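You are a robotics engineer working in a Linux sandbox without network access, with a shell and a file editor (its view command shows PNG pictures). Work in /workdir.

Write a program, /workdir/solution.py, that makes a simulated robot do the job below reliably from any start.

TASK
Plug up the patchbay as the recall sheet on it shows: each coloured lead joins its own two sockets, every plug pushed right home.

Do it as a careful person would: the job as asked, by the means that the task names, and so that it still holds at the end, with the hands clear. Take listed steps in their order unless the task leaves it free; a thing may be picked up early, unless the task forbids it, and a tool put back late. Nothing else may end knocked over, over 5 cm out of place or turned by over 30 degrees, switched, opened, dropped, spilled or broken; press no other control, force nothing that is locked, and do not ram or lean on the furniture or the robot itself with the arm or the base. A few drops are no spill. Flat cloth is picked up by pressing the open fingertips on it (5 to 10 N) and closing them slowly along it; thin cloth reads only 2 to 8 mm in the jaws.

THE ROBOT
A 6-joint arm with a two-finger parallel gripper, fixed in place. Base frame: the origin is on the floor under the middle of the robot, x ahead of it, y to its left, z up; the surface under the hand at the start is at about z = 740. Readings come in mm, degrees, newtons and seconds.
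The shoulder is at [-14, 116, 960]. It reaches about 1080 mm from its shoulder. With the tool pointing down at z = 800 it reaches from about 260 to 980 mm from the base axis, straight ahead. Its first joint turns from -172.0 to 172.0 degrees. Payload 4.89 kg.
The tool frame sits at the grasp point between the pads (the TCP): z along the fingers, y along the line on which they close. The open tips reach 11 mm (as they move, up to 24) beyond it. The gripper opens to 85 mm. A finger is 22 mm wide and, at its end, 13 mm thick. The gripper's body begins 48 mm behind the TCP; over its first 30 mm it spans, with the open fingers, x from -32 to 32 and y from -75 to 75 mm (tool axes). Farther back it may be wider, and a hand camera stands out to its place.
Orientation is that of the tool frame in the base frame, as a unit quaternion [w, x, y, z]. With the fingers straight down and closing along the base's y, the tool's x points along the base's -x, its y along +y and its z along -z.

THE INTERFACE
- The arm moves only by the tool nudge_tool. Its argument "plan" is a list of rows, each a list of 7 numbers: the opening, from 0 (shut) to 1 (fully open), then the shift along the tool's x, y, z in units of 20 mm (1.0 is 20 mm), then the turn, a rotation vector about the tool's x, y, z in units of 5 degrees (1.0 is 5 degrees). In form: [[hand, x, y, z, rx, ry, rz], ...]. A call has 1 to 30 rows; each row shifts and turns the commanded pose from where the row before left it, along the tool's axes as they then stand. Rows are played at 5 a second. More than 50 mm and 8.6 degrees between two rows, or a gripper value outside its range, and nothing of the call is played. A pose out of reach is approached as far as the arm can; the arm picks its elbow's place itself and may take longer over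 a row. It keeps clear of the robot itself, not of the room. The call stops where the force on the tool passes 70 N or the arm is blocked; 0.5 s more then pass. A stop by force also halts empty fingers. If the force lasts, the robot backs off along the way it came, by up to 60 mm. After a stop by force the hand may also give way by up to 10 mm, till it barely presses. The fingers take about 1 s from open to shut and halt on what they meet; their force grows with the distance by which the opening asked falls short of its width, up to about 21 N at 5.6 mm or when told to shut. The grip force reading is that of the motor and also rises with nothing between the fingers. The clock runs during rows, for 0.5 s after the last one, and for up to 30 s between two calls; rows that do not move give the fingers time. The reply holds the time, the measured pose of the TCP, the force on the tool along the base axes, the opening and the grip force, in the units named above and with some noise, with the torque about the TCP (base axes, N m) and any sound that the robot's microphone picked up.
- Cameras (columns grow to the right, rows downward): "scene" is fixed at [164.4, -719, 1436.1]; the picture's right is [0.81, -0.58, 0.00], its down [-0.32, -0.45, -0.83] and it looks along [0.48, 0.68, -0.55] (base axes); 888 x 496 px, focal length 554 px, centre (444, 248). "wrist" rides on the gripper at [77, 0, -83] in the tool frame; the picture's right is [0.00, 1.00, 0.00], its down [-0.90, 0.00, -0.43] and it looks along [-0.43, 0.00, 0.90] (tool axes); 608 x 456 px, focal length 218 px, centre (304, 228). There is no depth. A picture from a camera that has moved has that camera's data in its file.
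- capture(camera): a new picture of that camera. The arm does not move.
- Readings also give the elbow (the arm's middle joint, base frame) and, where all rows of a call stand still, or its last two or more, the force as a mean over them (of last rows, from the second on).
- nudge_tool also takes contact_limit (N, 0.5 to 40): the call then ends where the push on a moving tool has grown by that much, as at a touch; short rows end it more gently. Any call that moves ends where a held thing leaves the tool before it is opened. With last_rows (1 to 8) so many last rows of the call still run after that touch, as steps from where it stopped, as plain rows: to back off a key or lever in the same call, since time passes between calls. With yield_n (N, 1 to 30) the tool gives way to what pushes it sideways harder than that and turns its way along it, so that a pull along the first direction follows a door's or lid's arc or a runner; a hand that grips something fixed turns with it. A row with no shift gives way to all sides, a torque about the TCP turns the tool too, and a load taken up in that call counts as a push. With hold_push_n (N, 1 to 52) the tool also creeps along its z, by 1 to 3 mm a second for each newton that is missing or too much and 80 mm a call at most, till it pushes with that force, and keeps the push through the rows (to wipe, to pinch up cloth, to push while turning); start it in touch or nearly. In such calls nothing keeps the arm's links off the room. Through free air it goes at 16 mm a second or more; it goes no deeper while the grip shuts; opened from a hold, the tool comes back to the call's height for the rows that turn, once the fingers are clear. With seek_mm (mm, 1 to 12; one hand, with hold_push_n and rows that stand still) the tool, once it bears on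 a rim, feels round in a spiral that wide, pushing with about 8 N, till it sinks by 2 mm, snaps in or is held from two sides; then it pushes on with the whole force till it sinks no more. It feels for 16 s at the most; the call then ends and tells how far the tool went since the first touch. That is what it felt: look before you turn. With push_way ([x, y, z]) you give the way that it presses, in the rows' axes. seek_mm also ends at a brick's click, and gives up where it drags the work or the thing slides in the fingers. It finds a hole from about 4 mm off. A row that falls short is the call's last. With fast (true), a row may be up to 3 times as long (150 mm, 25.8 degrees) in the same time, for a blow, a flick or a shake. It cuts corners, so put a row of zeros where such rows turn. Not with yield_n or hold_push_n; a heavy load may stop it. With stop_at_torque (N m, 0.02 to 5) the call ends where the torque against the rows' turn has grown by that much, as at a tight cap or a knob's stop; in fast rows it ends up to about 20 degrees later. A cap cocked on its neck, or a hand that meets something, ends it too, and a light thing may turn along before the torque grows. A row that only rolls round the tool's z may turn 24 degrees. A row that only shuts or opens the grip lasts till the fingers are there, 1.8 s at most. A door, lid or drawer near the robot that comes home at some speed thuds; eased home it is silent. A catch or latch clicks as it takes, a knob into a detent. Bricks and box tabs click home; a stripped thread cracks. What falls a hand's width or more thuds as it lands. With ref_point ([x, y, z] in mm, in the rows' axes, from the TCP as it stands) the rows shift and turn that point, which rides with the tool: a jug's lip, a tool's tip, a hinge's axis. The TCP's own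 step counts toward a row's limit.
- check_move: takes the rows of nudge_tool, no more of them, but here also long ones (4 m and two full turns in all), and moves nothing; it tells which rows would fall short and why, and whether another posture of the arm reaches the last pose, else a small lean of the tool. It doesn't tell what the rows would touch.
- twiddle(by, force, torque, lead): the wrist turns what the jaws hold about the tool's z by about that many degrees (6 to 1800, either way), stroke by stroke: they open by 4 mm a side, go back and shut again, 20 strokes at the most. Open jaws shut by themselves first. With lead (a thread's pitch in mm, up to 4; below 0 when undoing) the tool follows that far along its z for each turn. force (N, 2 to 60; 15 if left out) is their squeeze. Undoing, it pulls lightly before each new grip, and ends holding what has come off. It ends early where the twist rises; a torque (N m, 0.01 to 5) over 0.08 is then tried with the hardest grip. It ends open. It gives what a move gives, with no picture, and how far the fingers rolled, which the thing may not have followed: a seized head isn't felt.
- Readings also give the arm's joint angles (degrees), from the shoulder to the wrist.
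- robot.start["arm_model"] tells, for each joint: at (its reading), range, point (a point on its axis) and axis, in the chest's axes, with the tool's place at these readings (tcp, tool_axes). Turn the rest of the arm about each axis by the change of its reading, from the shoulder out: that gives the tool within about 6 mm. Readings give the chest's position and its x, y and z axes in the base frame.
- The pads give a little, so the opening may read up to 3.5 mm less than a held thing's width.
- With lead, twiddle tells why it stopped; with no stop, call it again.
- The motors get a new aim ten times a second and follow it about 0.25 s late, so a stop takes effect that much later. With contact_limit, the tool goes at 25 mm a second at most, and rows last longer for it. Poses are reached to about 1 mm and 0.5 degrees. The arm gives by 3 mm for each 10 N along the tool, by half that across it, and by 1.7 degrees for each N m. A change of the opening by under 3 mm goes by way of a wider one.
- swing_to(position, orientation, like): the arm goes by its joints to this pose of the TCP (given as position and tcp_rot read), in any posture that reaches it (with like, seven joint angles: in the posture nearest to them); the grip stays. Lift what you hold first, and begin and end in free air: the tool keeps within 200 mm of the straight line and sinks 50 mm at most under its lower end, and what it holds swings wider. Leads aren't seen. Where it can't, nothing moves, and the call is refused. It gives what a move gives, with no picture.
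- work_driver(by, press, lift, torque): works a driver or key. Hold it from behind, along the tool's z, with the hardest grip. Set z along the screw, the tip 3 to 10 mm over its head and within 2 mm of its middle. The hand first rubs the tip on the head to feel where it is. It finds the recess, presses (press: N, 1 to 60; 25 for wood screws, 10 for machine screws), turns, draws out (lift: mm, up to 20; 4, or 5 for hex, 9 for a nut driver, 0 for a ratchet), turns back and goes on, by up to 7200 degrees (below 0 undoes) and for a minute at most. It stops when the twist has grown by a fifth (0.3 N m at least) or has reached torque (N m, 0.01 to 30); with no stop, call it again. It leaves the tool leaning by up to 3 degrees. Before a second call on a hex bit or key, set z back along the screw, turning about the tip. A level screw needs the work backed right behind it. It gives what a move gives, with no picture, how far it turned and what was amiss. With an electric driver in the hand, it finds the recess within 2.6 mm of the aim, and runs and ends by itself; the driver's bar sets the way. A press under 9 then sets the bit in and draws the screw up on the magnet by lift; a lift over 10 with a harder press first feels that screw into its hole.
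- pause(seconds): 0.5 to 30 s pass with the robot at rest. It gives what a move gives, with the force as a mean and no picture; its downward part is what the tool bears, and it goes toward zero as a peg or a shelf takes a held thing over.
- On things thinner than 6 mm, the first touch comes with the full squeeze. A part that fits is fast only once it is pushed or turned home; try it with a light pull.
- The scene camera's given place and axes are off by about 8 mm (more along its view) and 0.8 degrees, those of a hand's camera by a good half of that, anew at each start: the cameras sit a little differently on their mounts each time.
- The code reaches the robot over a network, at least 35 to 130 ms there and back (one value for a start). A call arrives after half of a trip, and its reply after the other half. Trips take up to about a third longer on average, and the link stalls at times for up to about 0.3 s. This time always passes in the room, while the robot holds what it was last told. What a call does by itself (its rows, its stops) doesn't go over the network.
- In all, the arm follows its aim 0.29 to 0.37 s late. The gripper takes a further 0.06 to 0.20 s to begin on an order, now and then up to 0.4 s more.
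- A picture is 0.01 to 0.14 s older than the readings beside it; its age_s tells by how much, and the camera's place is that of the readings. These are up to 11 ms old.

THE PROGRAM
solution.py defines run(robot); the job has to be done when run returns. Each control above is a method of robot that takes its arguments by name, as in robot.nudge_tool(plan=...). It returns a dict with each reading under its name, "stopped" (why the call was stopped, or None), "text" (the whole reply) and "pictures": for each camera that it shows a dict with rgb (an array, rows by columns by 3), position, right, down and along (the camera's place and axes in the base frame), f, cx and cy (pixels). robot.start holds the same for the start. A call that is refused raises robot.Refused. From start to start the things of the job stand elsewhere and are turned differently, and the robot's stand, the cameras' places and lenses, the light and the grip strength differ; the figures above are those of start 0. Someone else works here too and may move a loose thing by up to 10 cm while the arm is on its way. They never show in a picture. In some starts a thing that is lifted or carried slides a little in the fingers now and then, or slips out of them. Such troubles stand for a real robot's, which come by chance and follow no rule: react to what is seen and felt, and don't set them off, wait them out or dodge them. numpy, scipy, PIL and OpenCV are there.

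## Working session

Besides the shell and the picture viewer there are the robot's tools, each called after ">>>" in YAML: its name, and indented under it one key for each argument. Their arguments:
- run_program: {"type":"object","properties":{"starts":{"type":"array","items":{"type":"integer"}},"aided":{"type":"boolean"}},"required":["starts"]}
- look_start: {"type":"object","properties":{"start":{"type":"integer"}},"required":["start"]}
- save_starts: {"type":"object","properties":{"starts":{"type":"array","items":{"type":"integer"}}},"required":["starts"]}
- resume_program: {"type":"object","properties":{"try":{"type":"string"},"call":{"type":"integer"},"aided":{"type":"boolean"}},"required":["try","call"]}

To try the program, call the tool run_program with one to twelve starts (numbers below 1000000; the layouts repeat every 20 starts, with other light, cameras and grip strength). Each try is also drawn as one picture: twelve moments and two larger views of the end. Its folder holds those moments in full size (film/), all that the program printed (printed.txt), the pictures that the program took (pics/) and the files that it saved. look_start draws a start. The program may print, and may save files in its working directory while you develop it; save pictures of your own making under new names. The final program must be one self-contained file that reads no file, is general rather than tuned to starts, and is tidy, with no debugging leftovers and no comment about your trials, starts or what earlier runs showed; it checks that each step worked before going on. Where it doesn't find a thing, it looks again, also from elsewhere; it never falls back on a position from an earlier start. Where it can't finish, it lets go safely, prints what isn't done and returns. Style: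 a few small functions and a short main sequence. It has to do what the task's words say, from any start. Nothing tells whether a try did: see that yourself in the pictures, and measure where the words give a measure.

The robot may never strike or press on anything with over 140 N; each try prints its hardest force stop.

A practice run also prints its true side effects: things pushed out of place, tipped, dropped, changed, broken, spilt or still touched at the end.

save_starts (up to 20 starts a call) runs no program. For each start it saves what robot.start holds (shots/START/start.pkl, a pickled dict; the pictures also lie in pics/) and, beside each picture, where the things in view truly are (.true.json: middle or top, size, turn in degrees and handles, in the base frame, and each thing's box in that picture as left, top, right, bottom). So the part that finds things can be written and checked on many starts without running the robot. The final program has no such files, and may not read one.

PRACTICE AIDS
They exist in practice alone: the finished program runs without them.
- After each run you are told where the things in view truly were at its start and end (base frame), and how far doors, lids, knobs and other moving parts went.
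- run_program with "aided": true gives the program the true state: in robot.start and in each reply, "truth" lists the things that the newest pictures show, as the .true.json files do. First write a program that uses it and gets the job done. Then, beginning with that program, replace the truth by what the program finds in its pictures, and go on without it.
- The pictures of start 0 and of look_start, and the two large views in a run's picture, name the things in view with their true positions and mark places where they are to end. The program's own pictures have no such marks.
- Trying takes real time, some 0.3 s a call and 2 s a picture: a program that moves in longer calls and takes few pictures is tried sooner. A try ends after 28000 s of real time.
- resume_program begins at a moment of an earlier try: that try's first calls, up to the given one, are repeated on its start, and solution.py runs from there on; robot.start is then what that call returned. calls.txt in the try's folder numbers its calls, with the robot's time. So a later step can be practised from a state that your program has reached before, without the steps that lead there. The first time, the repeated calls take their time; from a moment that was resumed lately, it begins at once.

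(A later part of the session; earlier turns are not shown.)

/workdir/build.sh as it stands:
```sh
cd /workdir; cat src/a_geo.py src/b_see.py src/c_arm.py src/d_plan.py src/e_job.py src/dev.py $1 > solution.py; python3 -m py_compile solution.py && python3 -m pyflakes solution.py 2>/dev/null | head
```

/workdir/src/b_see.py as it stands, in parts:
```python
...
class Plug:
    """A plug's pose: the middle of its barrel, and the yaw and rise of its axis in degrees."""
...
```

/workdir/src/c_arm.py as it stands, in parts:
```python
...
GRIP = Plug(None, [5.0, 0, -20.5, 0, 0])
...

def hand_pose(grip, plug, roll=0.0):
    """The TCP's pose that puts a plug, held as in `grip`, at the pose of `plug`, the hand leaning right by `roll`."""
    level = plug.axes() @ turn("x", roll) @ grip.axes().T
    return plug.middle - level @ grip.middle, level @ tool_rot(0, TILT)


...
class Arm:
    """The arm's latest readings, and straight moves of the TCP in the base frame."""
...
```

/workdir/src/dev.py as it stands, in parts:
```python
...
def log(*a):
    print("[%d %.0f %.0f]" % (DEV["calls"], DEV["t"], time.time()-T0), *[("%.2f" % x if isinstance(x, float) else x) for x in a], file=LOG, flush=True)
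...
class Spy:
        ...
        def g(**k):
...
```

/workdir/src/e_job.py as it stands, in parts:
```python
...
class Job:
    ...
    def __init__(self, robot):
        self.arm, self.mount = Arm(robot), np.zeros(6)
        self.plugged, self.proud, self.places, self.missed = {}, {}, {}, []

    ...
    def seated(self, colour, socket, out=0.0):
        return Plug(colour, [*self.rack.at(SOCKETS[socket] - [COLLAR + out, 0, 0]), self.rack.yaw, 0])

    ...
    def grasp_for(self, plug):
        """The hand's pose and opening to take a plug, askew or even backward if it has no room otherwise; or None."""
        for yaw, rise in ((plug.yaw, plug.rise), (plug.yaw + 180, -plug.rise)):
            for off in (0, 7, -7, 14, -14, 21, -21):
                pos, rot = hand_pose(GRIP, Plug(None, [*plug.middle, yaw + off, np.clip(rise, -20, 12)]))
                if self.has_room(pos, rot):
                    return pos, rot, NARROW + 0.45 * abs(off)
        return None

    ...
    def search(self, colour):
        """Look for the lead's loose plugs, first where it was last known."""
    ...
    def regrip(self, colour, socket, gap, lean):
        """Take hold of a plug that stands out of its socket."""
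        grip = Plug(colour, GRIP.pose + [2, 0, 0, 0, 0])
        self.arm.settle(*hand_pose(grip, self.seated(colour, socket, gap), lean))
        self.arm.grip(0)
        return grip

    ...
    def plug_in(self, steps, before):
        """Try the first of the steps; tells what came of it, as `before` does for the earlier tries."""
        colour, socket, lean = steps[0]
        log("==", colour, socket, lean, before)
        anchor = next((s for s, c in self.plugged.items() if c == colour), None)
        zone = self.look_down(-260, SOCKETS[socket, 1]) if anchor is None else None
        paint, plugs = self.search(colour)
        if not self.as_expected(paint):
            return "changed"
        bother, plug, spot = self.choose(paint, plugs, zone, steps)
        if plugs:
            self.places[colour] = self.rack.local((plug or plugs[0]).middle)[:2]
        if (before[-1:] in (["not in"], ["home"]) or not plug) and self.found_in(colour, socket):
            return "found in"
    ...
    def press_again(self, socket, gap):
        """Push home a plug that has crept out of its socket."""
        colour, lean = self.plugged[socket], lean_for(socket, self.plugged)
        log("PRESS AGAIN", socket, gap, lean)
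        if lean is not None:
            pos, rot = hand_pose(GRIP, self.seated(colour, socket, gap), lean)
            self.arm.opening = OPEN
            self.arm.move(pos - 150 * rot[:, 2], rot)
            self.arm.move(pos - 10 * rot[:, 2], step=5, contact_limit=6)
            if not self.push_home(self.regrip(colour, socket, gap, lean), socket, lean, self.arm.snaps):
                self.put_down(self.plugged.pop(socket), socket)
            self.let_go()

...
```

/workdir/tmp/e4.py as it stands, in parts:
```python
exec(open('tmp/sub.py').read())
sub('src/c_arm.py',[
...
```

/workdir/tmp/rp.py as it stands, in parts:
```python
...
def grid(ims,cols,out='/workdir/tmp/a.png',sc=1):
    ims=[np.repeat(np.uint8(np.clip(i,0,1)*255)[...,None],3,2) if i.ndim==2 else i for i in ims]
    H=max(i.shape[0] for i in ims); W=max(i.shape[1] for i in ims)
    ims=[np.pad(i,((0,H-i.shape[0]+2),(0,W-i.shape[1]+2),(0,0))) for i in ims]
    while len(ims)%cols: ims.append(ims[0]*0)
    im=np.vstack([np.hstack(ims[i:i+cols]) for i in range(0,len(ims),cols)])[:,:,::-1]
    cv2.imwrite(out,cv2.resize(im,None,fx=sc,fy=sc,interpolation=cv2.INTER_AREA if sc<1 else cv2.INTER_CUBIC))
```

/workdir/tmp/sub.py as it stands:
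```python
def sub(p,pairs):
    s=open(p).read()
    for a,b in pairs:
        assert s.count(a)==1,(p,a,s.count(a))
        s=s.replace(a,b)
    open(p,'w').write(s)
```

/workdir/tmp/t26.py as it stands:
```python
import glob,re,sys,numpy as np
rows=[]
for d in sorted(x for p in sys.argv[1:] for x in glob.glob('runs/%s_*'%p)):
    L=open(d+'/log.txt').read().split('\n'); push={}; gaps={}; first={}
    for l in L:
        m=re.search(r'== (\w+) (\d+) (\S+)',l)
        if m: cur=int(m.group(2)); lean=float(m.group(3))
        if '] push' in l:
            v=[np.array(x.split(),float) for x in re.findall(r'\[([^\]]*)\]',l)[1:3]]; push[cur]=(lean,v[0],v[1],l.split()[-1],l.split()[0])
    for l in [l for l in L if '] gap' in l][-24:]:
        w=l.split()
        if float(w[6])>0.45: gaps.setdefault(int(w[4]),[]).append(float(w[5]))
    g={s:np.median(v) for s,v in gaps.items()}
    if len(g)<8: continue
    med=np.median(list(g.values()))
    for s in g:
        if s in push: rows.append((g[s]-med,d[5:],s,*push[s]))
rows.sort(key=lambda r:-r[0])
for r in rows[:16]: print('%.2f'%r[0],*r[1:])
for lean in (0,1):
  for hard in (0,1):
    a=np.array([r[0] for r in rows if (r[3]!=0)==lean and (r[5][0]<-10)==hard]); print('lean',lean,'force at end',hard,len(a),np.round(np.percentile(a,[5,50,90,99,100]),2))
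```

View /workdir/tmp/a.png

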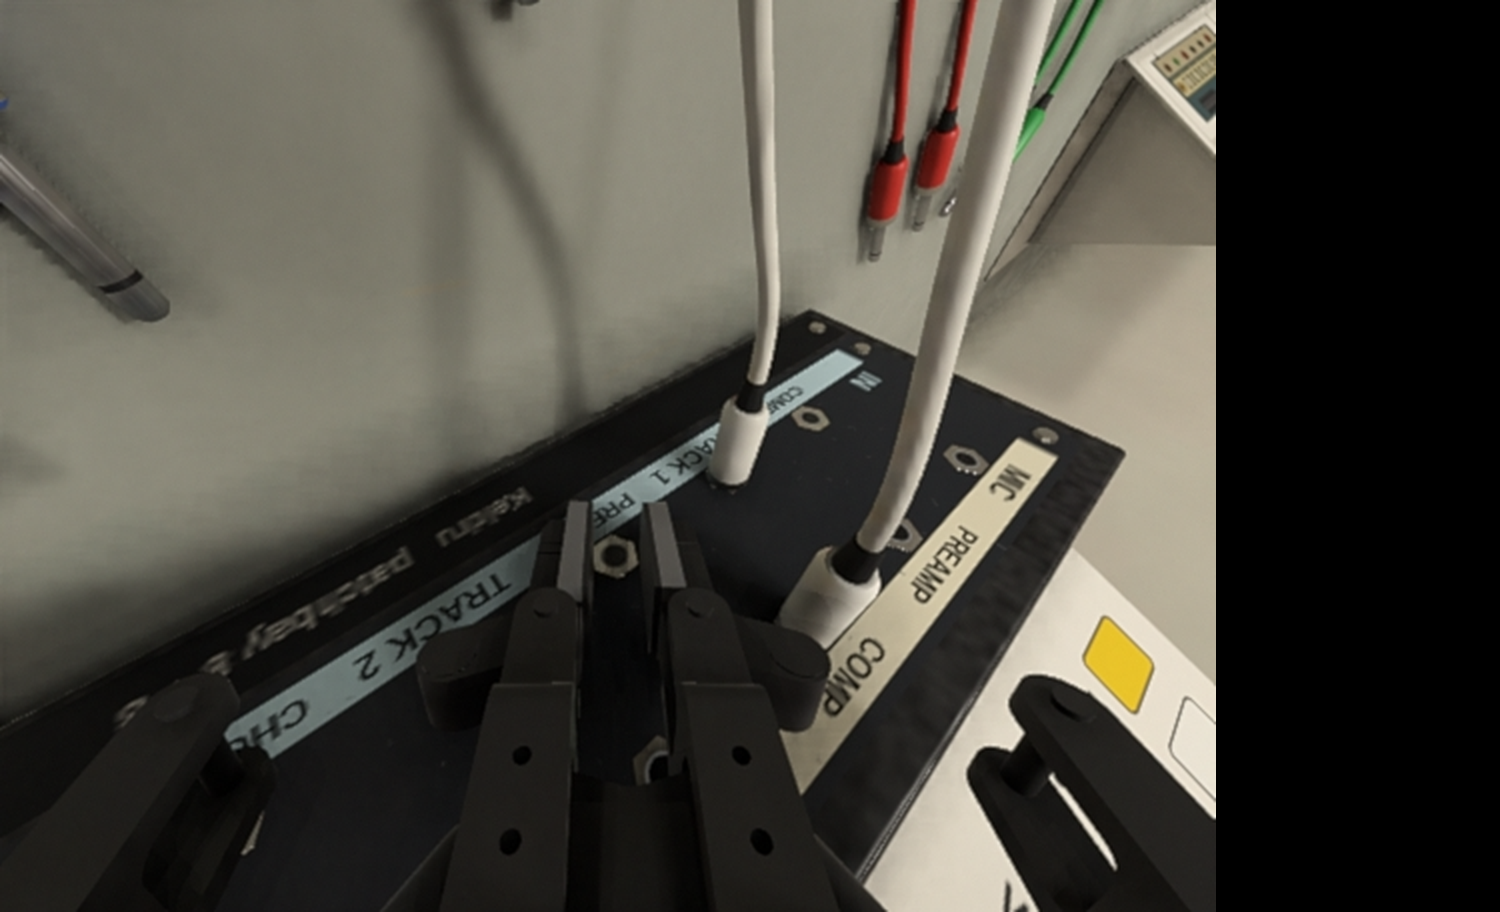

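View /workdir/tmp/b.png

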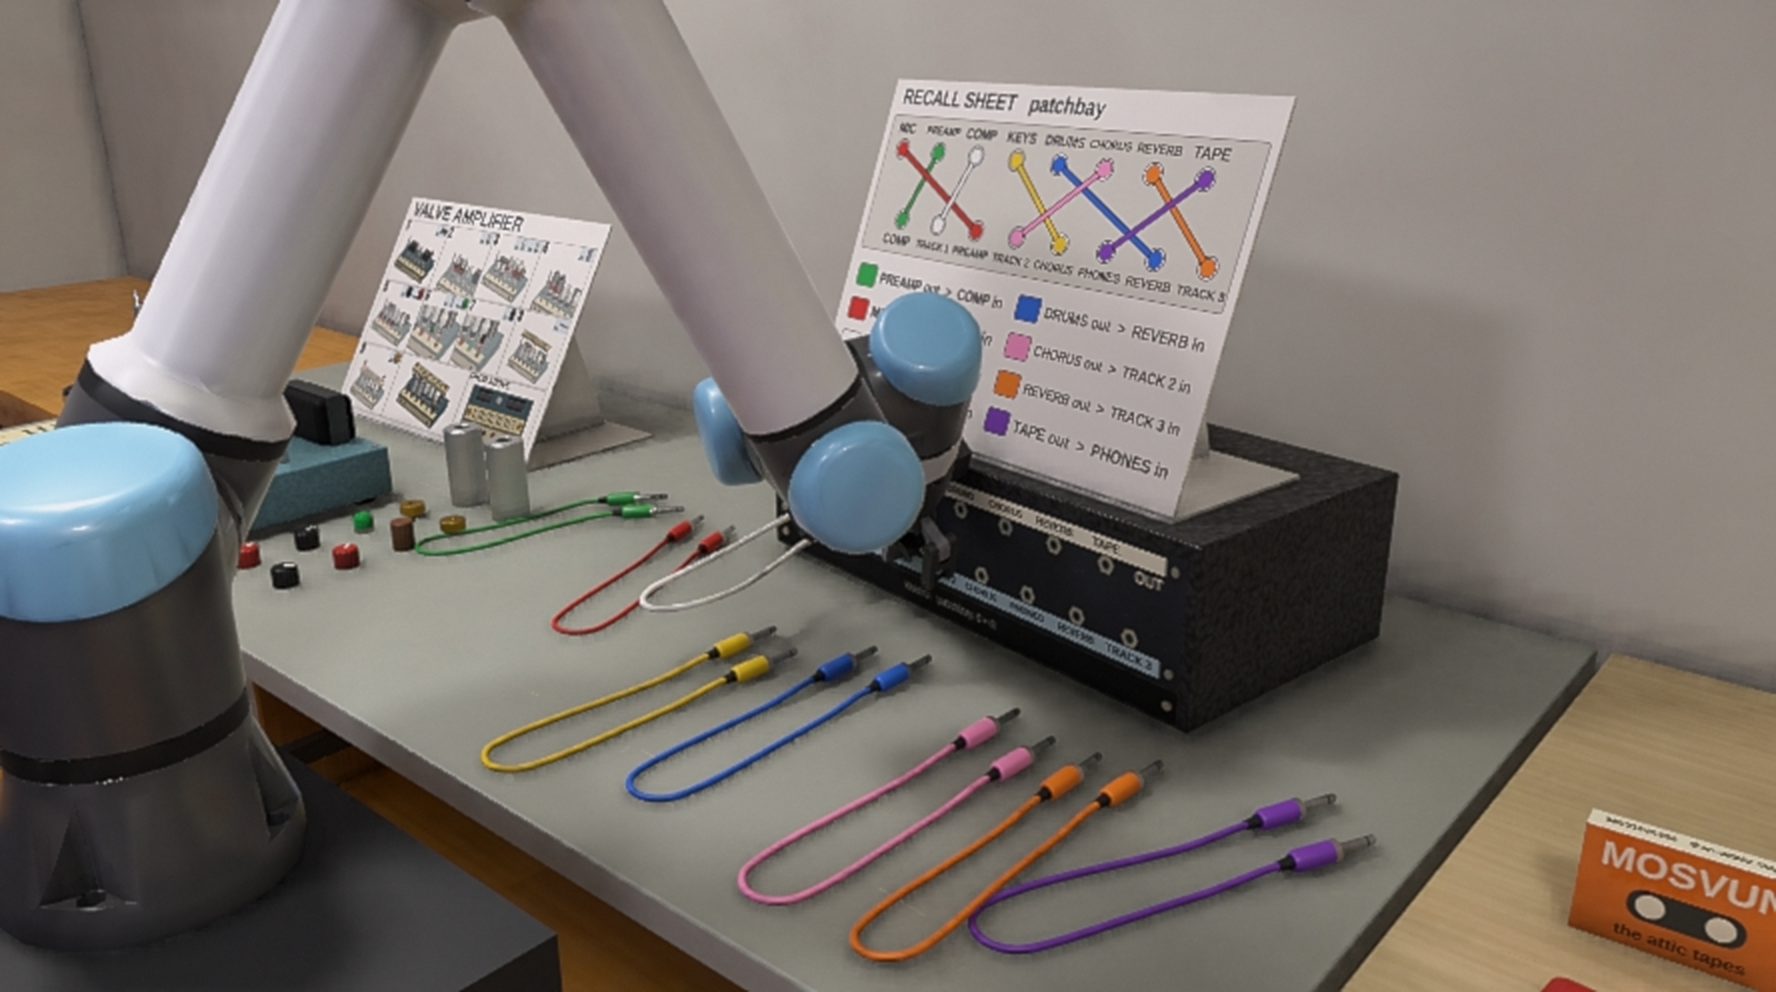

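```bash
cd /workdir && cat tmp/t27.py; cat lg.sh; grep -n -A16 "== red 10" runs/030_start313/log.txt | cut -c1-220
```

```text
import glob,re,sys,numpy as np
np.set_printoptions(precision=1,suppress=True)
for d in sorted(x for p in sys.argv[1:] for x in glob.glob('runs/%s_*'%p)):
    L=open(d+'/log.txt').read().split('\n'); out=''; last=None; tr=None
    for l in L:
        m=re.search(r'== (\w+) (\d+) (\S+)',l)
        if m: cur=int(m.group(2)); lean=float(m.group(3)); st=''
        v=[np.array(x.split(),float) for x in re.findall(r'\[([^\]]*)\]',l)[1:3]] if re.search(r'\] (push|stopped|track|grip|enter)',l) else None
        if '] track' in l:
            if last is not None and tr is not None and (last[0] or np.abs(v[0]-tr)[:2].max()>1): print(d[-3:],last[1],'rack',(v[0]-tr)[[0,1,3]])
            tr=v[0]; last=None
        if '] grip' in l: g=v[1][[0,2,4]]
        if '] enter' in l: en=v[1]
        if '] stopped' in l: st='stop %s %s'%(v[0],v[1])
        if '] push' in l: last=(lean,'%2d %3d g%s F%s %s push %s %s'%(cur,lean,g,en,st,v[0],v[1]))
# short view of a log:  sh lg.sh 014_start42 [width]
grep -vE "\] (track|stopped|gap|spots|enter|grip|push) " runs/$1*/log.txt | sed -E 's/array|np.float64|np.float32//g; s/ T err.*//; s/ None$//; s/\(\(/(/g; s/\]\)/]/g; s/\.,/,/g; s/\.\]/]/g; s/ +/ /g; s/^\[([0-9]+) [0-9]+ [0-9]+\]/\1/' | cut -c1-${2:-130}
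44:[106 224 434] == red 10 38.00 []
45-[110 228 441] search (-56, 310) [(array([-53., 286.,   7.]), 20, 0.99, np.float64(4.0)), (array([-60., 333.,   7.]), 20, 0.97, np.float64(4.0))]
46-[110 228 441] spots {1: (np.float32(0.21462142), (-220, np.float64(255.0))), -1: (np.float32(10.569924), (-220, np.float64(-85.0)))} -> (np.float64(3.774104126291988), (-220, np.float64(255.0)))
47-[112 232 445] fit (array([-53.1, 285.9,   7.7]), array([19.5, -0.1]), np.float64(0.9696969696969697))
48-[114 237 449] down [-0.7 -0.3 -1.5] [-0.5  0.4 -0.2] 18.00
49-[116 240 452] shut 13.90 [  5.9   0.  -19.    0.    0.2] [ 0.7 -0.4  0.5]
50-[122 257 485] track [669.9 -65.3 740.   -9.5]
51-[122 257 485] grip [  5.9   0.  -19.    0.    0.2] [  5.5   0.  -19.2  -0.    2.9] 0.73 13.90 None
52-[127 265 512] enter [-20.2  -0.6   0.3] [-0.7 -0.8 -0.8]
53-[128 270 525]    STOP stopped in row 19: the force on the tool passed its limit at 70 N (the read
54-[128 270 525] stopped [ 2.3 -2.   2.2] [ 7.9 -2.9 -1.2]
55-[129 272 530] push [ 3.1 -1.7  1.9] [-31.2   5.6   9.2] 1
56-[132 276 538] == red 0 0.00 []
57-[134 279 542] search (-220, 255) [(array([-215.,  254.,    7.]), 76, 0.97, np.float64(3.0))]
58-[134 279 542] spots {0: (0, None)} -> (np.float64(2.6584456837156907), None)
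59-[136 284 547] fit (array([-216.3,  254.3,    8.3]), array([76.4, -1.3]), np.float64(0.9242424242424242))
60-[138 289 552] down [-0.   0.  -1.7] [ 0.  -0.1 -0.6] 18.00
```

```bash
cd /workdir && python3 - <<'E'
import re,glob,numpy as np
num=lambda s:[float(x) for x in re.findall(r'-?\d+\.?\d*',s)]
for d in sorted(glob.glob('runs/029_*')+glob.glob('runs/030_*')+glob.glob('runs/032_*')):
    cur=None;g=None
    for l in open(d+'/log.txt'):
        m=re.search(r'== (\w+) (\d+) (\S+)',l)
        if m: cur=(m[1],int(m[2]),float(m[3]))
        if '] grip ' in l:
            b=re.findall(r'\[([^\]]*)\]',l); g=num(b[2])
        if cur and cur[2] and ('] push ' in l or '] stopped' in l):
            b=re.findall(r'\[([^\]]*)\]',l)
            print(d[5:],cur,'gx %.1f gz %.1f rise %.1f'%(g[0],g[2],g[4]),l.split(']')[1].split()[0],num(b[1]),num(b[2]))
E
```

```text
029_start300 ('red', 10, 38.0) gx 4.9 gz -19.1 rise 3.1 push [-0.8, 0.4, 0.3] [-4.4, 1.0, 1.2]
029_start300 ('purple', 13, 38.0) gx 4.0 gz -19.4 rise 2.0 push [-0.2, 0.0, 0.0] [-2.7, 1.8, 2.6]
029_start300 ('orange', 15, 38.0) gx 6.6 gz -20.0 rise 1.1 push [1.3, -0.2, -0.0] [-19.1, 1.9, 2.5]
029_start301 ('red', 10, 38.0) gx 5.4 gz -19.6 rise 0.8 push [0.5, 0.0, -0.1] [-20.5, -1.0, 1.9]
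029_start301 ('purple', 13, 38.0) gx 4.4 gz -20.4 rise 0.5 push [1.0, -0.2, 0.3] [2.7, 0.1, 0.1]
029_start301 ('orange', 15, 38.0) gx 5.8 gz -18.9 rise 1.9 push [-0.5, -0.5, 0.1] [2.1, -0.4, -0.6]
029_start302 ('red', 10, 38.0) gx 3.2 gz -20.2 rise -1.5 push [0.2, 0.0, -0.0] [-16.9, 6.2, 3.9]
029_start302 ('purple', 13, 38.0) gx 7.5 gz -20.8 rise 1.2 push [1.0, 0.1, -0.3] [-16.5, 4.0, 1.7]
029_start302 ('orange', 15, 38.0) gx 3.5 gz -21.1 rise -0.5 push [2.4, 0.3, 0.2] [-17.7, 0.9, -1.0]
029_start303 ('red', 10, 38.0) gx 6.0 gz -20.3 rise 0.8 push [0.7, 0.2, -0.5] [-20.3, -3.1, 1.3]
029_start303 ('purple', 13, 38.0) gx 4.5 gz -20.5 rise 1.9 push [-0.2, -0.2, 0.0] [2.1, -1.8, -2.0]
029_start303 ('orange', 15, 38.0) gx 3.2 gz -20.5 rise -0.5 push [0.1, -0.7, 0.1] [-18.1, 5.9, 2.1]
029_start304 ('red', 10, 38.0) gx 4.4 gz -20.2 rise 2.5 push [-1.9, 0.2, 0.1] [-0.5, -1.1, -0.5]
029_start304 ('purple', 13, 38.0) gx 4.0 gz -20.6 rise 1.3 push [1.2, 0.5, 0.5] [7.2, -2.0, -4.4]
029_start304 ('orange', 15, 38.0) gx 4.5 gz -21.0 rise 0.7 push [1.2, 0.3, 0.1] [-16.3, 4.1, 2.6]
029_start305 ('red', 10, 38.0) gx 4.2 gz -18.7 rise 1.8 push [-1.0, -0.5, 0.4] [-0.3, -0.9, 2.4]
029_start305 ('purple', 13, 38.0) gx 4.8 gz -19.3 rise 0.8 push [0.0, -0.2, 0.3] [-1.1, 0.0, 0.4]
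029_start305 ('orange', 15, 38.0) gx 5.4 gz -20.2 rise 1.4 push [-0.8, -0.8, 0.2] [-0.9, -0.7, -0.5]
029_start306 ('red', 10, 38.0) gx 4.6 gz -20.9 rise -0.4 push [0.0, 0.2, 0.0] [-18.8, 3.7, 3.0]
029_start306 ('purple', 13, 38.0) gx 4.8 gz -20.3 rise 0.6 push [0.7, 0.9, -0.3] [-1.2, 0.6, 0.8]
029_start307 ('red', 10, 38.0) gx 5.7 gz -20.0 rise -0.4 push [1.5, -0.3, -0.3] [-13.7, 1.6, 2.0]
029_start307 ('purple', 13, 38.0) gx 7.4 gz -21.1 rise 0.7 push [2.3, 0.1, -0.4] [-15.2, 3.6, 0.2]
029_start307 ('orange', 15, 38.0) gx 7.2 gz -19.2 rise 1.6 push [1.4, -0.1, 0.0] [-17.1, 2.7, 1.4]
029_start308 ('red', 10, 38.0) gx 4.9 gz -19.5 rise 0.6 push [0.8, 0.2, 0.3] [-0.8, 0.8, 3.5]
029_start308 ('purple', 13, 38.0) gx 5.2 gz -19.6 rise 0.8 push [1.7, 1.2, 0.3] [2.1, -2.8, 1.6]
029_start308 ('orange', 15, 38.0) gx 3.0 gz -20.6 rise 0.5 push [1.1, 0.0, 0.2] [-18.1, 4.8, 5.2]
029_start309 ('red', 10, 38.0) gx 5.4 gz -21.1 rise -0.9 push [1.4, 0.3, -0.8] [-13.1, 0.3, -0.2]
029_start309 ('purple', 13, 38.0) gx 2.1 gz -20.3 rise -1.2 push [0.5, -0.4, 0.1] [-19.5, 0.1, -1.4]
029_start309 ('orange', 15, 38.0) gx 3.5 gz -20.0 rise -0.1 push [1.1, -0.5, -0.5] [-18.4, 5.0, 2.7]
030_start304 ('red', 10, 38.0) gx 5.0 gz -19.9 rise 4.8 push [-3.9, 0.7, -0.1] [-8.7, 3.8, 1.9]
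030_start304 ('red', 10, 38.0) gx 5.0 gz -19.9 rise 4.8 push [0.4, 0.0, 0.2] [-19.5, 1.2, 1.2]
030_start304 ('purple', 13, 38.0) gx 5.2 gz -20.0 rise 0.3 stopped [3.3, 0.5, -0.1] [4.7, -0.8, -2.2]
030_start304 ('purple', 13, 38.0) gx 5.2 gz -20.0 rise 0.3 push [5.2, -0.1, 0.5] [3.5, -2.1, -4.4]
030_start304 ('orange', 15, 38.0) gx 4.3 gz -20.4 rise -0.2 push [2.1, 0.2, 0.0] [-14.6, 0.9, 2.0]
030_start306 ('red', 10, 38.0) gx 6.0 gz -20.6 rise -0.2 push [0.1, 0.5, -0.3] [-18.5, 4.8, 3.9]
030_start306 ('purple', 13, 38.0) gx 4.0 gz -19.6 rise 0.3 stopped [0.3, 0.3, 0.4] [-1.5, 0.5, 0.2]
030_start306 ('purple', 13, 38.0) gx 4.0 gz -19.6 rise 0.3 push [0.4, 0.1, 0.5] [-18.9, 3.5, 1.9]
030_start306 ('orange', 15, 38.0) gx 6.0 gz -19.8 rise 1.3 push [0.3, 0.5, 0.4] [-21.7, 7.7, 3.7]
030_start310 ('red', 10, 38.0) gx 4.6 gz -19.4 rise -1.6 push [1.6, -0.7, 0.5] [-15.3, -0.7, 2.9]
030_start310 ('purple', 13, 38.0) gx 4.6 gz -19.1 rise 0.1 stopped [1.5, 0.5, -0.1] [-1.0, 0.8, -0.5]
030_start310 ('purple', 13, 38.0) gx 4.6 gz -19.1 rise 0.1 push [1.8, 0.5, -0.3] [-26.1, 2.5, 8.4]
030_start310 ('orange', 15, 38.0) gx 4.4 gz -20.1 rise 1.5 push [1.0, 0.5, -0.2] [-20.8, 1.7, 4.4]
030_start311 ('red', 10, 38.0) gx 5.0 gz -19.9 rise 0.2 stopped [1.4, 0.1, 0.2] [-0.5, -0.6, 0.2]
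030_start311 ('red', 10, 38.0) gx 5.0 gz -19.9 rise 0.2 push [2.5, -0.1, 0.1] [-25.4, 3.9, 10.9]
030_start311 ('purple', 13, 38.0) gx 5.7 gz -19.9 rise 1.6 stopped [1.1, 0.1, -0.2] [-8.8, 3.5, -1.4]
030_start311 ('purple', 13, 38.0) gx 5.7 gz -19.9 rise 1.6 push [4.8, -1.1, 0.4] [-12.2, -2.0, -1.5]
030_start311 ('orange', 15, 38.0) gx 6.5 gz -20.2 rise 1.1 push [1.9, 0.2, -0.1] [-15.0, 0.1, 1.8]
030_start312 ('red', 10, 38.0) gx 4.6 gz -20.9 rise 6.8 push [-8.9, 0.1, -0.4] [3.8, -1.6, -5.1]
030_start312 ('red', 10, 38.0) gx 4.6 gz -20.9 rise 6.8 stopped [0.7, -0.6, -0.4] [-2.1, 1.1, 0.0]
030_start312 ('red', 10, 38.0) gx 4.6 gz -20.9 rise 6.8 push [0.9, -0.8, -0.4] [-16.8, 2.0, 3.2]
030_start312 ('purple', 13, 38.0) gx 4.7 gz -20.6 rise 1.2 stopped [1.2, -0.4, 0.1] [1.5, -1.9, 0.5]
030_start312 ('purple', 13, 38.0) gx 4.7 gz -20.6 rise 1.2 push [1.3, -0.0, -0.4] [-8.3, 0.0, 1.8]
030_start312 ('orange', 15, 38.0) gx 5.1 gz -18.8 rise 1.4 stopped [-0.4, -0.3, 0.2] [-1.4, -1.0, 0.2]
030_start312 ('orange', 15, 38.0) gx 5.1 gz -18.8 rise 1.4 push [-0.2, -0.4, 0.4] [-13.4, 0.6, 2.0]
030_start313 ('red', 10, 38.0) gx 5.5 gz -19.2 rise 2.9 stopped [2.3, -2.0, 2.2] [7.9, -2.9, -1.2]
030_start313 ('red', 10, 38.0) gx 5.5 gz -19.2 rise 2.9 push [3.1, -1.7, 1.9] [-31.2, 5.6, 9.2]
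030_start313 ('purple', 13, 38.0) gx 5.3 gz -19.8 rise 1.4 push [1.4, 0.1, 0.3] [-21.0, 0.9, 0.2]
030_start313 ('orange', 15, 38.0) gx 4.4 gz -19.7 rise 1.6 push [2.6, -0.4, -0.1] [-17.9, 0.1, 0.9]
```

```bash
cd /workdir && ls runs/030_start313 runs/032_start313; sed -n 126,131p runs/030_start313/calls.txt | cut -c1-600; cat tmp/x2.py; cat runs/032_start313/printed.txt | cut -c1-900 | head -60
```

```text
runs/030_start313:
calls.txt
film
film.png
log.txt
pics
printed.txt
solution.py

runs/032_start313:
calls.txt
film
film.png
log.txt
pics
printed.txt
solution.py
126 262.4 s nudge_tool
127 265.2 s nudge_tool
128 269.9 s nudge_tool
129 271.7 s nudge_tool
130 272.9 s nudge_tool
131 274.3 s nudge_tool

_push = Job.push_home
def push_home(self, grip, socket, lean, snaps):
    arm, inward = self.arm, self.rack.inward
    home = hand_pose(grip, self.seated(grip.colour, socket), lean)[0]
    arm.move(arm.pos + ((home - arm.pos) @ inward - 7) * inward, step=1.5, contact_limit=15, still=1)
    out = []
    for k in range(18):
        s0 = arm.snaps
        ok = arm.play([[0, *(arm.rot.T @ inward * 1 / 20).tolist(), 0, 0, 0]] + [[0, 0, 0, 0, 0, 0, 0]] * 2)
        out.append("%.1f:%.0f%s%s" % ((arm.pos - home) @ inward, -arm.force @ inward, "*" * (arm.snaps > s0), "" if ok else "!"))
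        if arm.snaps > snaps and -arm.force @ inward > 14 or -arm.force @ inward > 35:
            break
    log("STEPS", socket, lean, " ".join(out))
    return arm.snaps > snaps or _push(self, grip, socket, lean, snaps)
Job.push_home = push_home
plugged 16 tries {12: ['pulled', 'home'], 14: ['pulled', 'home']}
plugged 16 tries {}
plugged 16 tries {}
Not plugged right home: red
```

```bash
cd /workdir && grep -E "STEPS|gap 10|PRESS" runs/032_start313/log.txt | cut -c1-260; grep -A14 "== red 10" runs/032_start313/log.txt | cut -c1-200; python3 tmp/t26.py 030 | tail -40
```

```text
[49 96 160] STEPS 9 0.00 -7.8:9 -7.8:9 -6.2:10 -5.3:9 -3.8:9 -2.6:9 -2.6:8 -0.9:9* 0.2:10 0.4:10 0.5:15
[81 154 267] STEPS 2 0.00 -9.1:10 -7.5:9 -6.7:10 -5.1:9 -5.1:9 -3.7:9 -2.2:7 -1.2:10* -0.2:9 -0.1:12 -0.1:15
[118 221 398] STEPS 8 0.00 -9.6:12 -9.4:11 -7.2:10 -5.6:11 -5.6:10 -3.9:11 -2.6:10 -1.1:11 -0.6:11* -0.0:9 0.8:14 0.9:16
[149 276 508] STEPS 1 0.00 -8.0:10 -6.9:9 -6.2:9 -5.7:10 -4.8:9 -3.4:10 -1.3:9* -0.6:9 -0.1:11 -0.1:12 0.2:16
[184 340 645] STEPS 10 38.00 -9.9:11 -7.8:10 -7.5:10 -6.3:9 -5.0:9 -4.5:10 -1.6:15 -0.6:5* -0.2:7 -0.2:7 0.4:37
[217 398 772] STEPS 0 0.00 -8.1:9 -6.5:10 -6.3:9 -4.7:7 -4.0:9 -3.5:10 -2.5:10 -1.7:10* -1.2:9 -0.3:10 -0.3:13 -0.1:15
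[260 471 928] STEPS 11 0.00 -8.6:8 -7.7:9 -6.9:9 -6.9:10 -6.0:11 -4.1:8 -4.0:9 -2.0:9 -1.4:10 -1.2:9 0.1:9 0.3:10 1.6:10 3.0:10* 3.5:10 4.2:10 4.4:14 4.5:16
[283 514 1004] gap 10 2.11 1.00
[285 518 1009] gap 10 2.55 0.93
[285 518 1010] PRESS AGAIN 10 2.11 None
[289 524 1019] gap 10 2.11 1.00
[291 527 1025] gap 10 2.15 1.00
[291 527 1026] PRESS AGAIN 10 2.11 None
[295 534 1035] gap 10 2.23 1.00
[297 537 1041] gap 10 1.90 0.93
[333 605 1196] STEPS 12 0.00 -9.5:10 -7.5:8 -7.1:9 -5.6:9 -4.2:10 -4.2:10 -2.5:9 -1.1:9 -1.1:9 0.3:9* 1.0:9 1.1:13 1.1:13 1.1:16
[364 665 1358] STEPS 3 0.00 -7.6:9 -6.0:9 -6.0:9 -4.7:9 -3.1:9 -2.5:9 -1.7:8* -0.9:9 -0.8:9 -0.1:13 -0.1:15
[401 727 1528] STEPS 5 0.00 -9.9:0 -9.9:3 -9.9:3 -9.9:7 -9.8:9 -9.5:11 -8.6:12 -8.5:11 -6.0:10 -5.5:9 -4.2:11 -2.5:12* -2.5:10 -1.3:12 -1.2:14 -1.1:16
[438 794 1714] STEPS 13 38.00 -10.1:14 -8.8:16 -7.5:14 -6.7:13 -5.6:13 -4.2:10 -3.1:11 -1.4:12 -1.3:11 0.1:11* 1.7:7 2.3:23
[461 842 1815] gap 10 2.82 1.00
[463 846 1824] gap 10 2.65 0.93
[463 846 1826] PRESS AGAIN 10 2.65 None
[467 855 1837] gap 10 2.63 0.93
[469 860 1846] gap 10 2.52 0.80
[469 860 1847] PRESS AGAIN 10 2.52 None
[473 870 1858] gap 10 2.87 1.00
[475 875 1868] gap 10 2.62 1.00
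[509 944 2036] STEPS 14 0.00 -9.5:12 -7.7:9 -7.2:11 -5.5:11 -5.5:11 -3.3:12 -2.5:10 -1.5:12 -0.5:11* 0.4:12 0.7:13 0.7:14 0.9:17
[541 1000 2215] STEPS 4 0.00 -9.6:20 -8.6:19 -8.4:20 -6.4:16 -4.4:14 -2.8:14 -1.2:13 -1.1:13 -0.6:15 0.3:14 1.5:15*
[573 1056 2351] STEPS 7 0.00 -10.3:13 -8.5:10 -7.5:11 -6.6:10 -5.6:11 -4.9:11 -3.6:9 -2.4:10 -1.3:10* -0.6:9 -0.2:13 0.4:16
[610 1123 2493] STEPS 15 38.00 -10.0:13 -8.2:8 -6.9:8 -6.1:8 -5.1:9 -4.9:9 -3.3:9 -2.6:9 -1.9:9 -0.6:9* 0.5:10 0.7:12 0.7:14
[640 1179 2629] STEPS 6 0.00 -8.0:11 -7.4:14 -6.1:12 -5.1:12 -3.9:11 -3.8:12 -2.2:10* -1.0:13 -1.0:13 -0.9:15
[647 1190 2648] gap 10 2.68 0.87
[649 1194 2656] gap 10 2.43 0.93
[649 1194 2656] PRESS AGAIN 10 2.43 None
[653 1204 2668] gap 10 2.46 0.93
[655 1209 2676] gap 10 2.26 1.00
[655 1209 2677] PRESS AGAIN 10 2.26 None
[659 1219 2690] gap 10 2.37 0.87
[661 1224 2698] gap 10 2.37 1.00
[665 1235 2713] gap 10 2.86 0.93
[667 1240 2721] gap 10 2.42 1.00
[667 1240 2722] PRESS AGAIN 10 2.42 None
[671 1250 2735] gap 10 2.71 0.87
[673 1255 2743] gap 10 2.52 1.00
[673 1255 2744] PRESS AGAIN 10 2.52 None
[677 1265 2757] gap 10 2.41 0.87
[679 1270 2766] gap 10 2.35 1.00
[683 1281 2779] gap 10 2.50 0.93
[685 1285 2786] gap 10 2.38 1.00
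[685 1285 2786] PRESS AGAIN 10 2.38 None
[689 1294 2797] gap 10 2.58 1.00
[691 1297 2803] gap 10 1.93 1.00
[691 1297 2804] PRESS AGAIN 10 1.93 None
[695 1306 2815] gap 10 2.54 0.87
[697 1310 2821] gap 10 2.37 1.00
[152 280 515] == red 10 38.00 []
[156 285 522] search (-56, 310) [(array([-60., 332.,   7.]), 20, 0.99, np.float64(3.0)), (array([-54., 287.,   7.]), 20, 0.98, np.float64(4.0))]
[156 285 522] spots {1: (np.float32(0.06863773), (-220, np.float64(235.0))), -1: (np.float32(10.933846), (-220, np.float64(-85.0)))} -> (np.float64(3.6724482866631933), (-220, np.float64(235.0)))
[158 289 527] fit (array([-53.4, 286.3,   7.5]), array([19.7, -0.3]), np.float64(1.0))
[160 295 532] down [ 0.1 -1.4 -1.5] [-0.5  0.   1.4] 18.00
[162 297 535] shut 14.00 [  4.5   0.  -19.2  -0.   -0.6] [0.7 1.1 0.5]
[168 314 570] track [670.5 -65.4 739.9  -9.5]
[168 314 570] grip [  4.5   0.  -19.2  -0.   -0.6] [  4.4   0.  -19.3  -0.    1.6] 0.73 14.00 T err [-0.1 -0.6  0.8] yaw -1.8 tilt 92
[172 322 593] enter [-20.8  -1.1   0. ] [0.1 1.1 0.1]
[184 340 645] STEPS 10 38.00 -9.9:11 -7.8:10 -7.5:10 -6.3:9 -5.0:9 -4.5:10 -1.6:15 -0.6:5* -0.2:7 -0.2:7 0.4:37
[187 345 656] == red 0 0.00 []
[189 347 660] search (-220, 235) [(array([-212.,  252.,    7.]), 76, 0.96, np.float64(5.0))]
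[189 347 660] spots {0: (0, None)} -> (np.float64(5.187520739268807), None)
[191 352 665] fit (array([-213. ,  252.1,    8.3]), array([75.2, -0.9]), np.float64(0.9393939393939394))
[193 358 669] down [ 1.1  1.7 -2.1] [-0.2  0.1  0.4] 18.00
0.92 030_start313 10 38.0 [ 3.1 -1.7  1.9] [-31.2   5.6   9.2] 1 [129
0.85 030_start311 1 0.0 [0.  0.2 0.7] [-19.8   2.4   4.5] 1 [99
0.66 030_start312 3 0.0 [-0.5 -0.2  1.3] [-15.1   1.8   1.9] 1 [227
0.64 030_start304 1 0.0 [0.  0.4 0. ] [-18.1  -0.1   3.4] 1 [97
0.63 030_start311 10 38.0 [ 2.5 -0.1  0.1] [-25.4   3.9  10.9] 1 [144
0.58 030_start306 1 0.0 [-0.5  0.5 -0.3] [-16.7   1.4   0.8] 1 [105
0.56 030_start310 1 0.0 [-1.5  0.5  0.9] [-15.2  -1.    4.2] 1 [114
0.42 030_start312 1 0.0 [-0.8 -0.6  0.2] [-15.6   1.7   4.9] 1 [106
0.42 030_start313 3 0.0 [ 1.  -0.3  0.6] [-20.7  -0.4   2.7] 1 [241
0.41 030_start304 8 0.0 [ 1.3  0.7 -0. ] [-16.6   1.5   2.4] 1 [78
0.41 030_start311 2 0.0 [-0.5  0.1  0.7] [-22.5   1.4   5.2] 1 [56
0.37 030_start306 3 0.0 [-0.   0.5  0.9] [-18.    2.6   3.4] 1 [222
0.36 030_start311 3 0.0 [ 0.3 -0.1  1.7] [-20.1   2.5   1.7] 1 [252
0.36 030_start310 3 0.0 [0.2 0.5 0. ] [-18.    0.2   2.2] 1 [247
0.34 030_start306 2 0.0 [-0.9  0.6 -0.2] [-17.6   1.5   5.3] 1 [61
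0.34 030_start304 2 0.0 [1.4 0.2 0.4] [-12.8   0.4   4. ] 1 [54Traceback (most recent call last):
  File "/workdir/tmp/t26.py", line 22, in <module>
    a=np.array([r[0] for r in rows if (r[3]!=0)==lean and (r[5][0]<-10)==hard]); print('lean',lean,'force at end',hard,len(a),np.round(np.percentile(a,[5,50,90,99,100]),2))
                                                                                                                                       ~~~~~~~~~~~~~^^^^^^^^^^^^^^^^^^^^
    return _quantile_unchecked(
        a, q, axis, out, overwrite_input, method, keepdims, weights)
    return _ureduce(a,
                    func=_quantile_ureduce_func,
    ...<5 lines>...
                    overwrite_input=overwrite_input,
                    method=method)
    r = func(a, **kwargs)
    result = _quantile(arr,
                       quantiles=q,
    ...<2 lines>...
                       out=out,
                       weights=wgt)
    slices_having_nans = np.isnan(arr[-1, ...])
                                  ~~~^^^^^^^^^
IndexError: index -1 is out of bounds for axis 0 with size 0
```

```bash
cd /workdir && cat > tmp/t28.py <<'E'
import re,glob,numpy as np,sys
import matplotlib; matplotlib.use('Agg'); import matplotlib.pyplot as P
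num=lambda s:[float(x) for x in re.findall(r'-?\d+\.?\d*',s)]
R=[]
for d in sorted(glob.glob('runs/0*')):
    if not int(sys.argv[1])<=int(d[5:8])<=int(sys.argv[2]): continue
    cur=None;g=None
    try: L=open(d+'/log.txt').readlines()
    except: continue
    for l in L:
        m=re.search(r'== (\w+) (\d+) (\S+)',l)
        if m: cur=(m[1],int(m[2]),float(m[3])); g=None
        if '] grip ' in l:
            b=re.findall(r'\[([^\]]*)\]',l); g=num(b[2])
        if cur and g and ('] push ' in l or '] stopped' in l):
            b=re.findall(r'\[([^\]]*)\]',l)
            R.append((cur[1],cur[2],g[0],g[2],g[4],num(b[1])[0],num(b[2])[0])); g=None
R=np.array(R); print(len(R))
f,A=P.subplots(1,3,figsize=(15,5))
for a,(n,s) in zip(A,(('lean',R[:,1]!=0),('low',(R[:,1]==0)&(R[:,0]>7)),('up',R[:,0]<8))):
    r=R[s]; a.scatter(r[:,4],r[:,5],c=np.where(r[:,6]<-10,'b','r'),s=10); a.set_title(n); a.set_xlim(-8,10); a.set_ylim(-12,7); a.grid()
P.tight_layout(); P.savefig('tmp/a.png',dpi=90)
E
python3 tmp/t28.py 18 30
```

```text
Traceback (most recent call last):
  File "/workdir/tmp/t28.py", line 2, in <module>
    import matplotlib; matplotlib.use('Agg'); import matplotlib.pyplot as P
    ^^^^^^^^^^^^^^^^^
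ModuleNotFoundError: No module named 'matplotlib'
```

```bash
cd /workdir && python3 - <<'E'
s=open('tmp/t28.py').read()
s=s.replace("import matplotlib; matplotlib.use('Agg'); import matplotlib.pyplot as P\n","")
s=s[:s.index("f,A=")]+'''
for n,s in (('lean',R[:,1]!=0),('low',(R[:,1]==0)&(R[:,0]>7)),('up',R[:,0]<8)):
    for lo,hi in ((-25,-3),(-3,-1),(-1,0),(0,1),(1,2),(2,3),(3,4.5),(4.5,9)):
        r=R[s&(R[:,4]>=lo)&(R[:,4]<hi)]
        if len(r): print(n,(lo,hi),len(r),'pos',np.round(np.percentile(r[:,5],[0,25,50,75]),1),'stopped %.2f'%(r[:,6]>-10).mean())
'''
open('tmp/t28.py','w').write(s)
E
python3 tmp/t28.py 18 30
```

```text
740
lean (-3, -1) 5 pos [0.2 0.5 0.6 1.3] stopped 0.20
lean (-1, 0) 21 pos [-0.6  0.1  0.7  1.1] stopped 0.10
lean (0, 1) 44 pos [-0.4  0.3  0.7  1.2] stopped 0.73
lean (1, 2) 53 pos [-1.5 -0.4  0.5  1.1] stopped 0.64
lean (2, 3) 10 pos [-1.9 -1.1  0.2  0.5] stopped 0.80
lean (3, 4.5) 1 pos [-0.8 -0.8 -0.8 -0.8] stopped 1.00
lean (4.5, 9) 2 pos [-8.9 -7.6 -6.4 -5.2] stopped 1.00
low (-25, -3) 3 pos [0.9 1.5 2.1 2.4] stopped 0.00
low (-3, -1) 8 pos [0.3 0.4 1.1 1.4] stopped 0.12
low (-1, 0) 15 pos [-1.1  0.5  0.7  1.2] stopped 0.07
low (0, 1) 67 pos [-5.3  0.2  0.7  1.1] stopped 0.19
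low (1, 2) 97 pos [-12.4   0.3   0.8   1.2] stopped 0.28
low (2, 3) 25 pos [-1.   0.3  0.7  1.1] stopped 0.20
low (3, 4.5) 16 pos [-0.8  0.6  1.2  1.6] stopped 0.06
low (4.5, 9) 2 pos [0.  0.2 0.4 0.6] stopped 0.00
up (-25, -3) 2 pos [0.7 1.2 1.6 2.1] stopped 0.00
up (-3, -1) 16 pos [-8.2 -0.3  0.   0.4] stopped 0.44
up (-1, 0) 46 pos [-4.4 -0.6  0.1  0.9] stopped 0.43
up (0, 1) 130 pos [-14.1  -0.6   0.    0.6] stopped 0.52
up (1, 2) 129 pos [-9.7 -0.3  0.1  0.7] stopped 0.50
up (2, 3) 35 pos [-1.2 -0.4  0.3  0.6] stopped 0.43
up (3, 4.5) 10 pos [-2.  -1.  -0.4  0.6] stopped 0.60
up (4.5, 9) 3 pos [1.1 1.2 1.2 1.4] stopped 0.00
```

```bash
cd /workdir && cp -r src src_old7 && python3 - <<'E'
exec(open('tmp/sub.py').read())
sub('src/c_arm.py',[('''def hand_pose(grip, plug, roll=0.0):''','''def grip_for(lean):
    """How a plug is to be held; a hand that leans must tilt further, or its body meets the rack's top edge."""
    return Plug(None, GRIP.pose + [0, 0, 0, 0, -5]) if lean else GRIP


def hand_pose(grip, plug, roll=0.0):''')])
sub('src/e_job.py',[
('''self.arm, self.mount = Arm(robot), np.zeros(6)''','''self.arm, self.mount, self.next_grip = Arm(robot), np.zeros(6), GRIP'''),
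('''hand_pose(GRIP, Plug(None, [*plug.middle, yaw + off, np.clip(rise, -20, 12)]))''','''hand_pose(self.next_grip, Plug(None, [*plug.middle, yaw + off, np.clip(rise, -20, 12)]))'''),
('''grip = Plug(colour, GRIP.pose + [2, 0, 0, 0, 0])''','''grip = Plug(colour, grip_for(lean).pose + [2, 0, 0, 0, 0])'''),
('''        log("==", colour, socket, lean, before)
''','''        log("==", colour, socket, lean, before)
        self.next_grip = grip_for(lean)
'''),
('''pos, rot = hand_pose(GRIP, self.seated(colour, socket, gap), lean)''','''pos, rot = hand_pose(grip_for(lean), self.seated(colour, socket, gap), lean)'''),
])
E
sh build.sh
```

```text
(no output)
```

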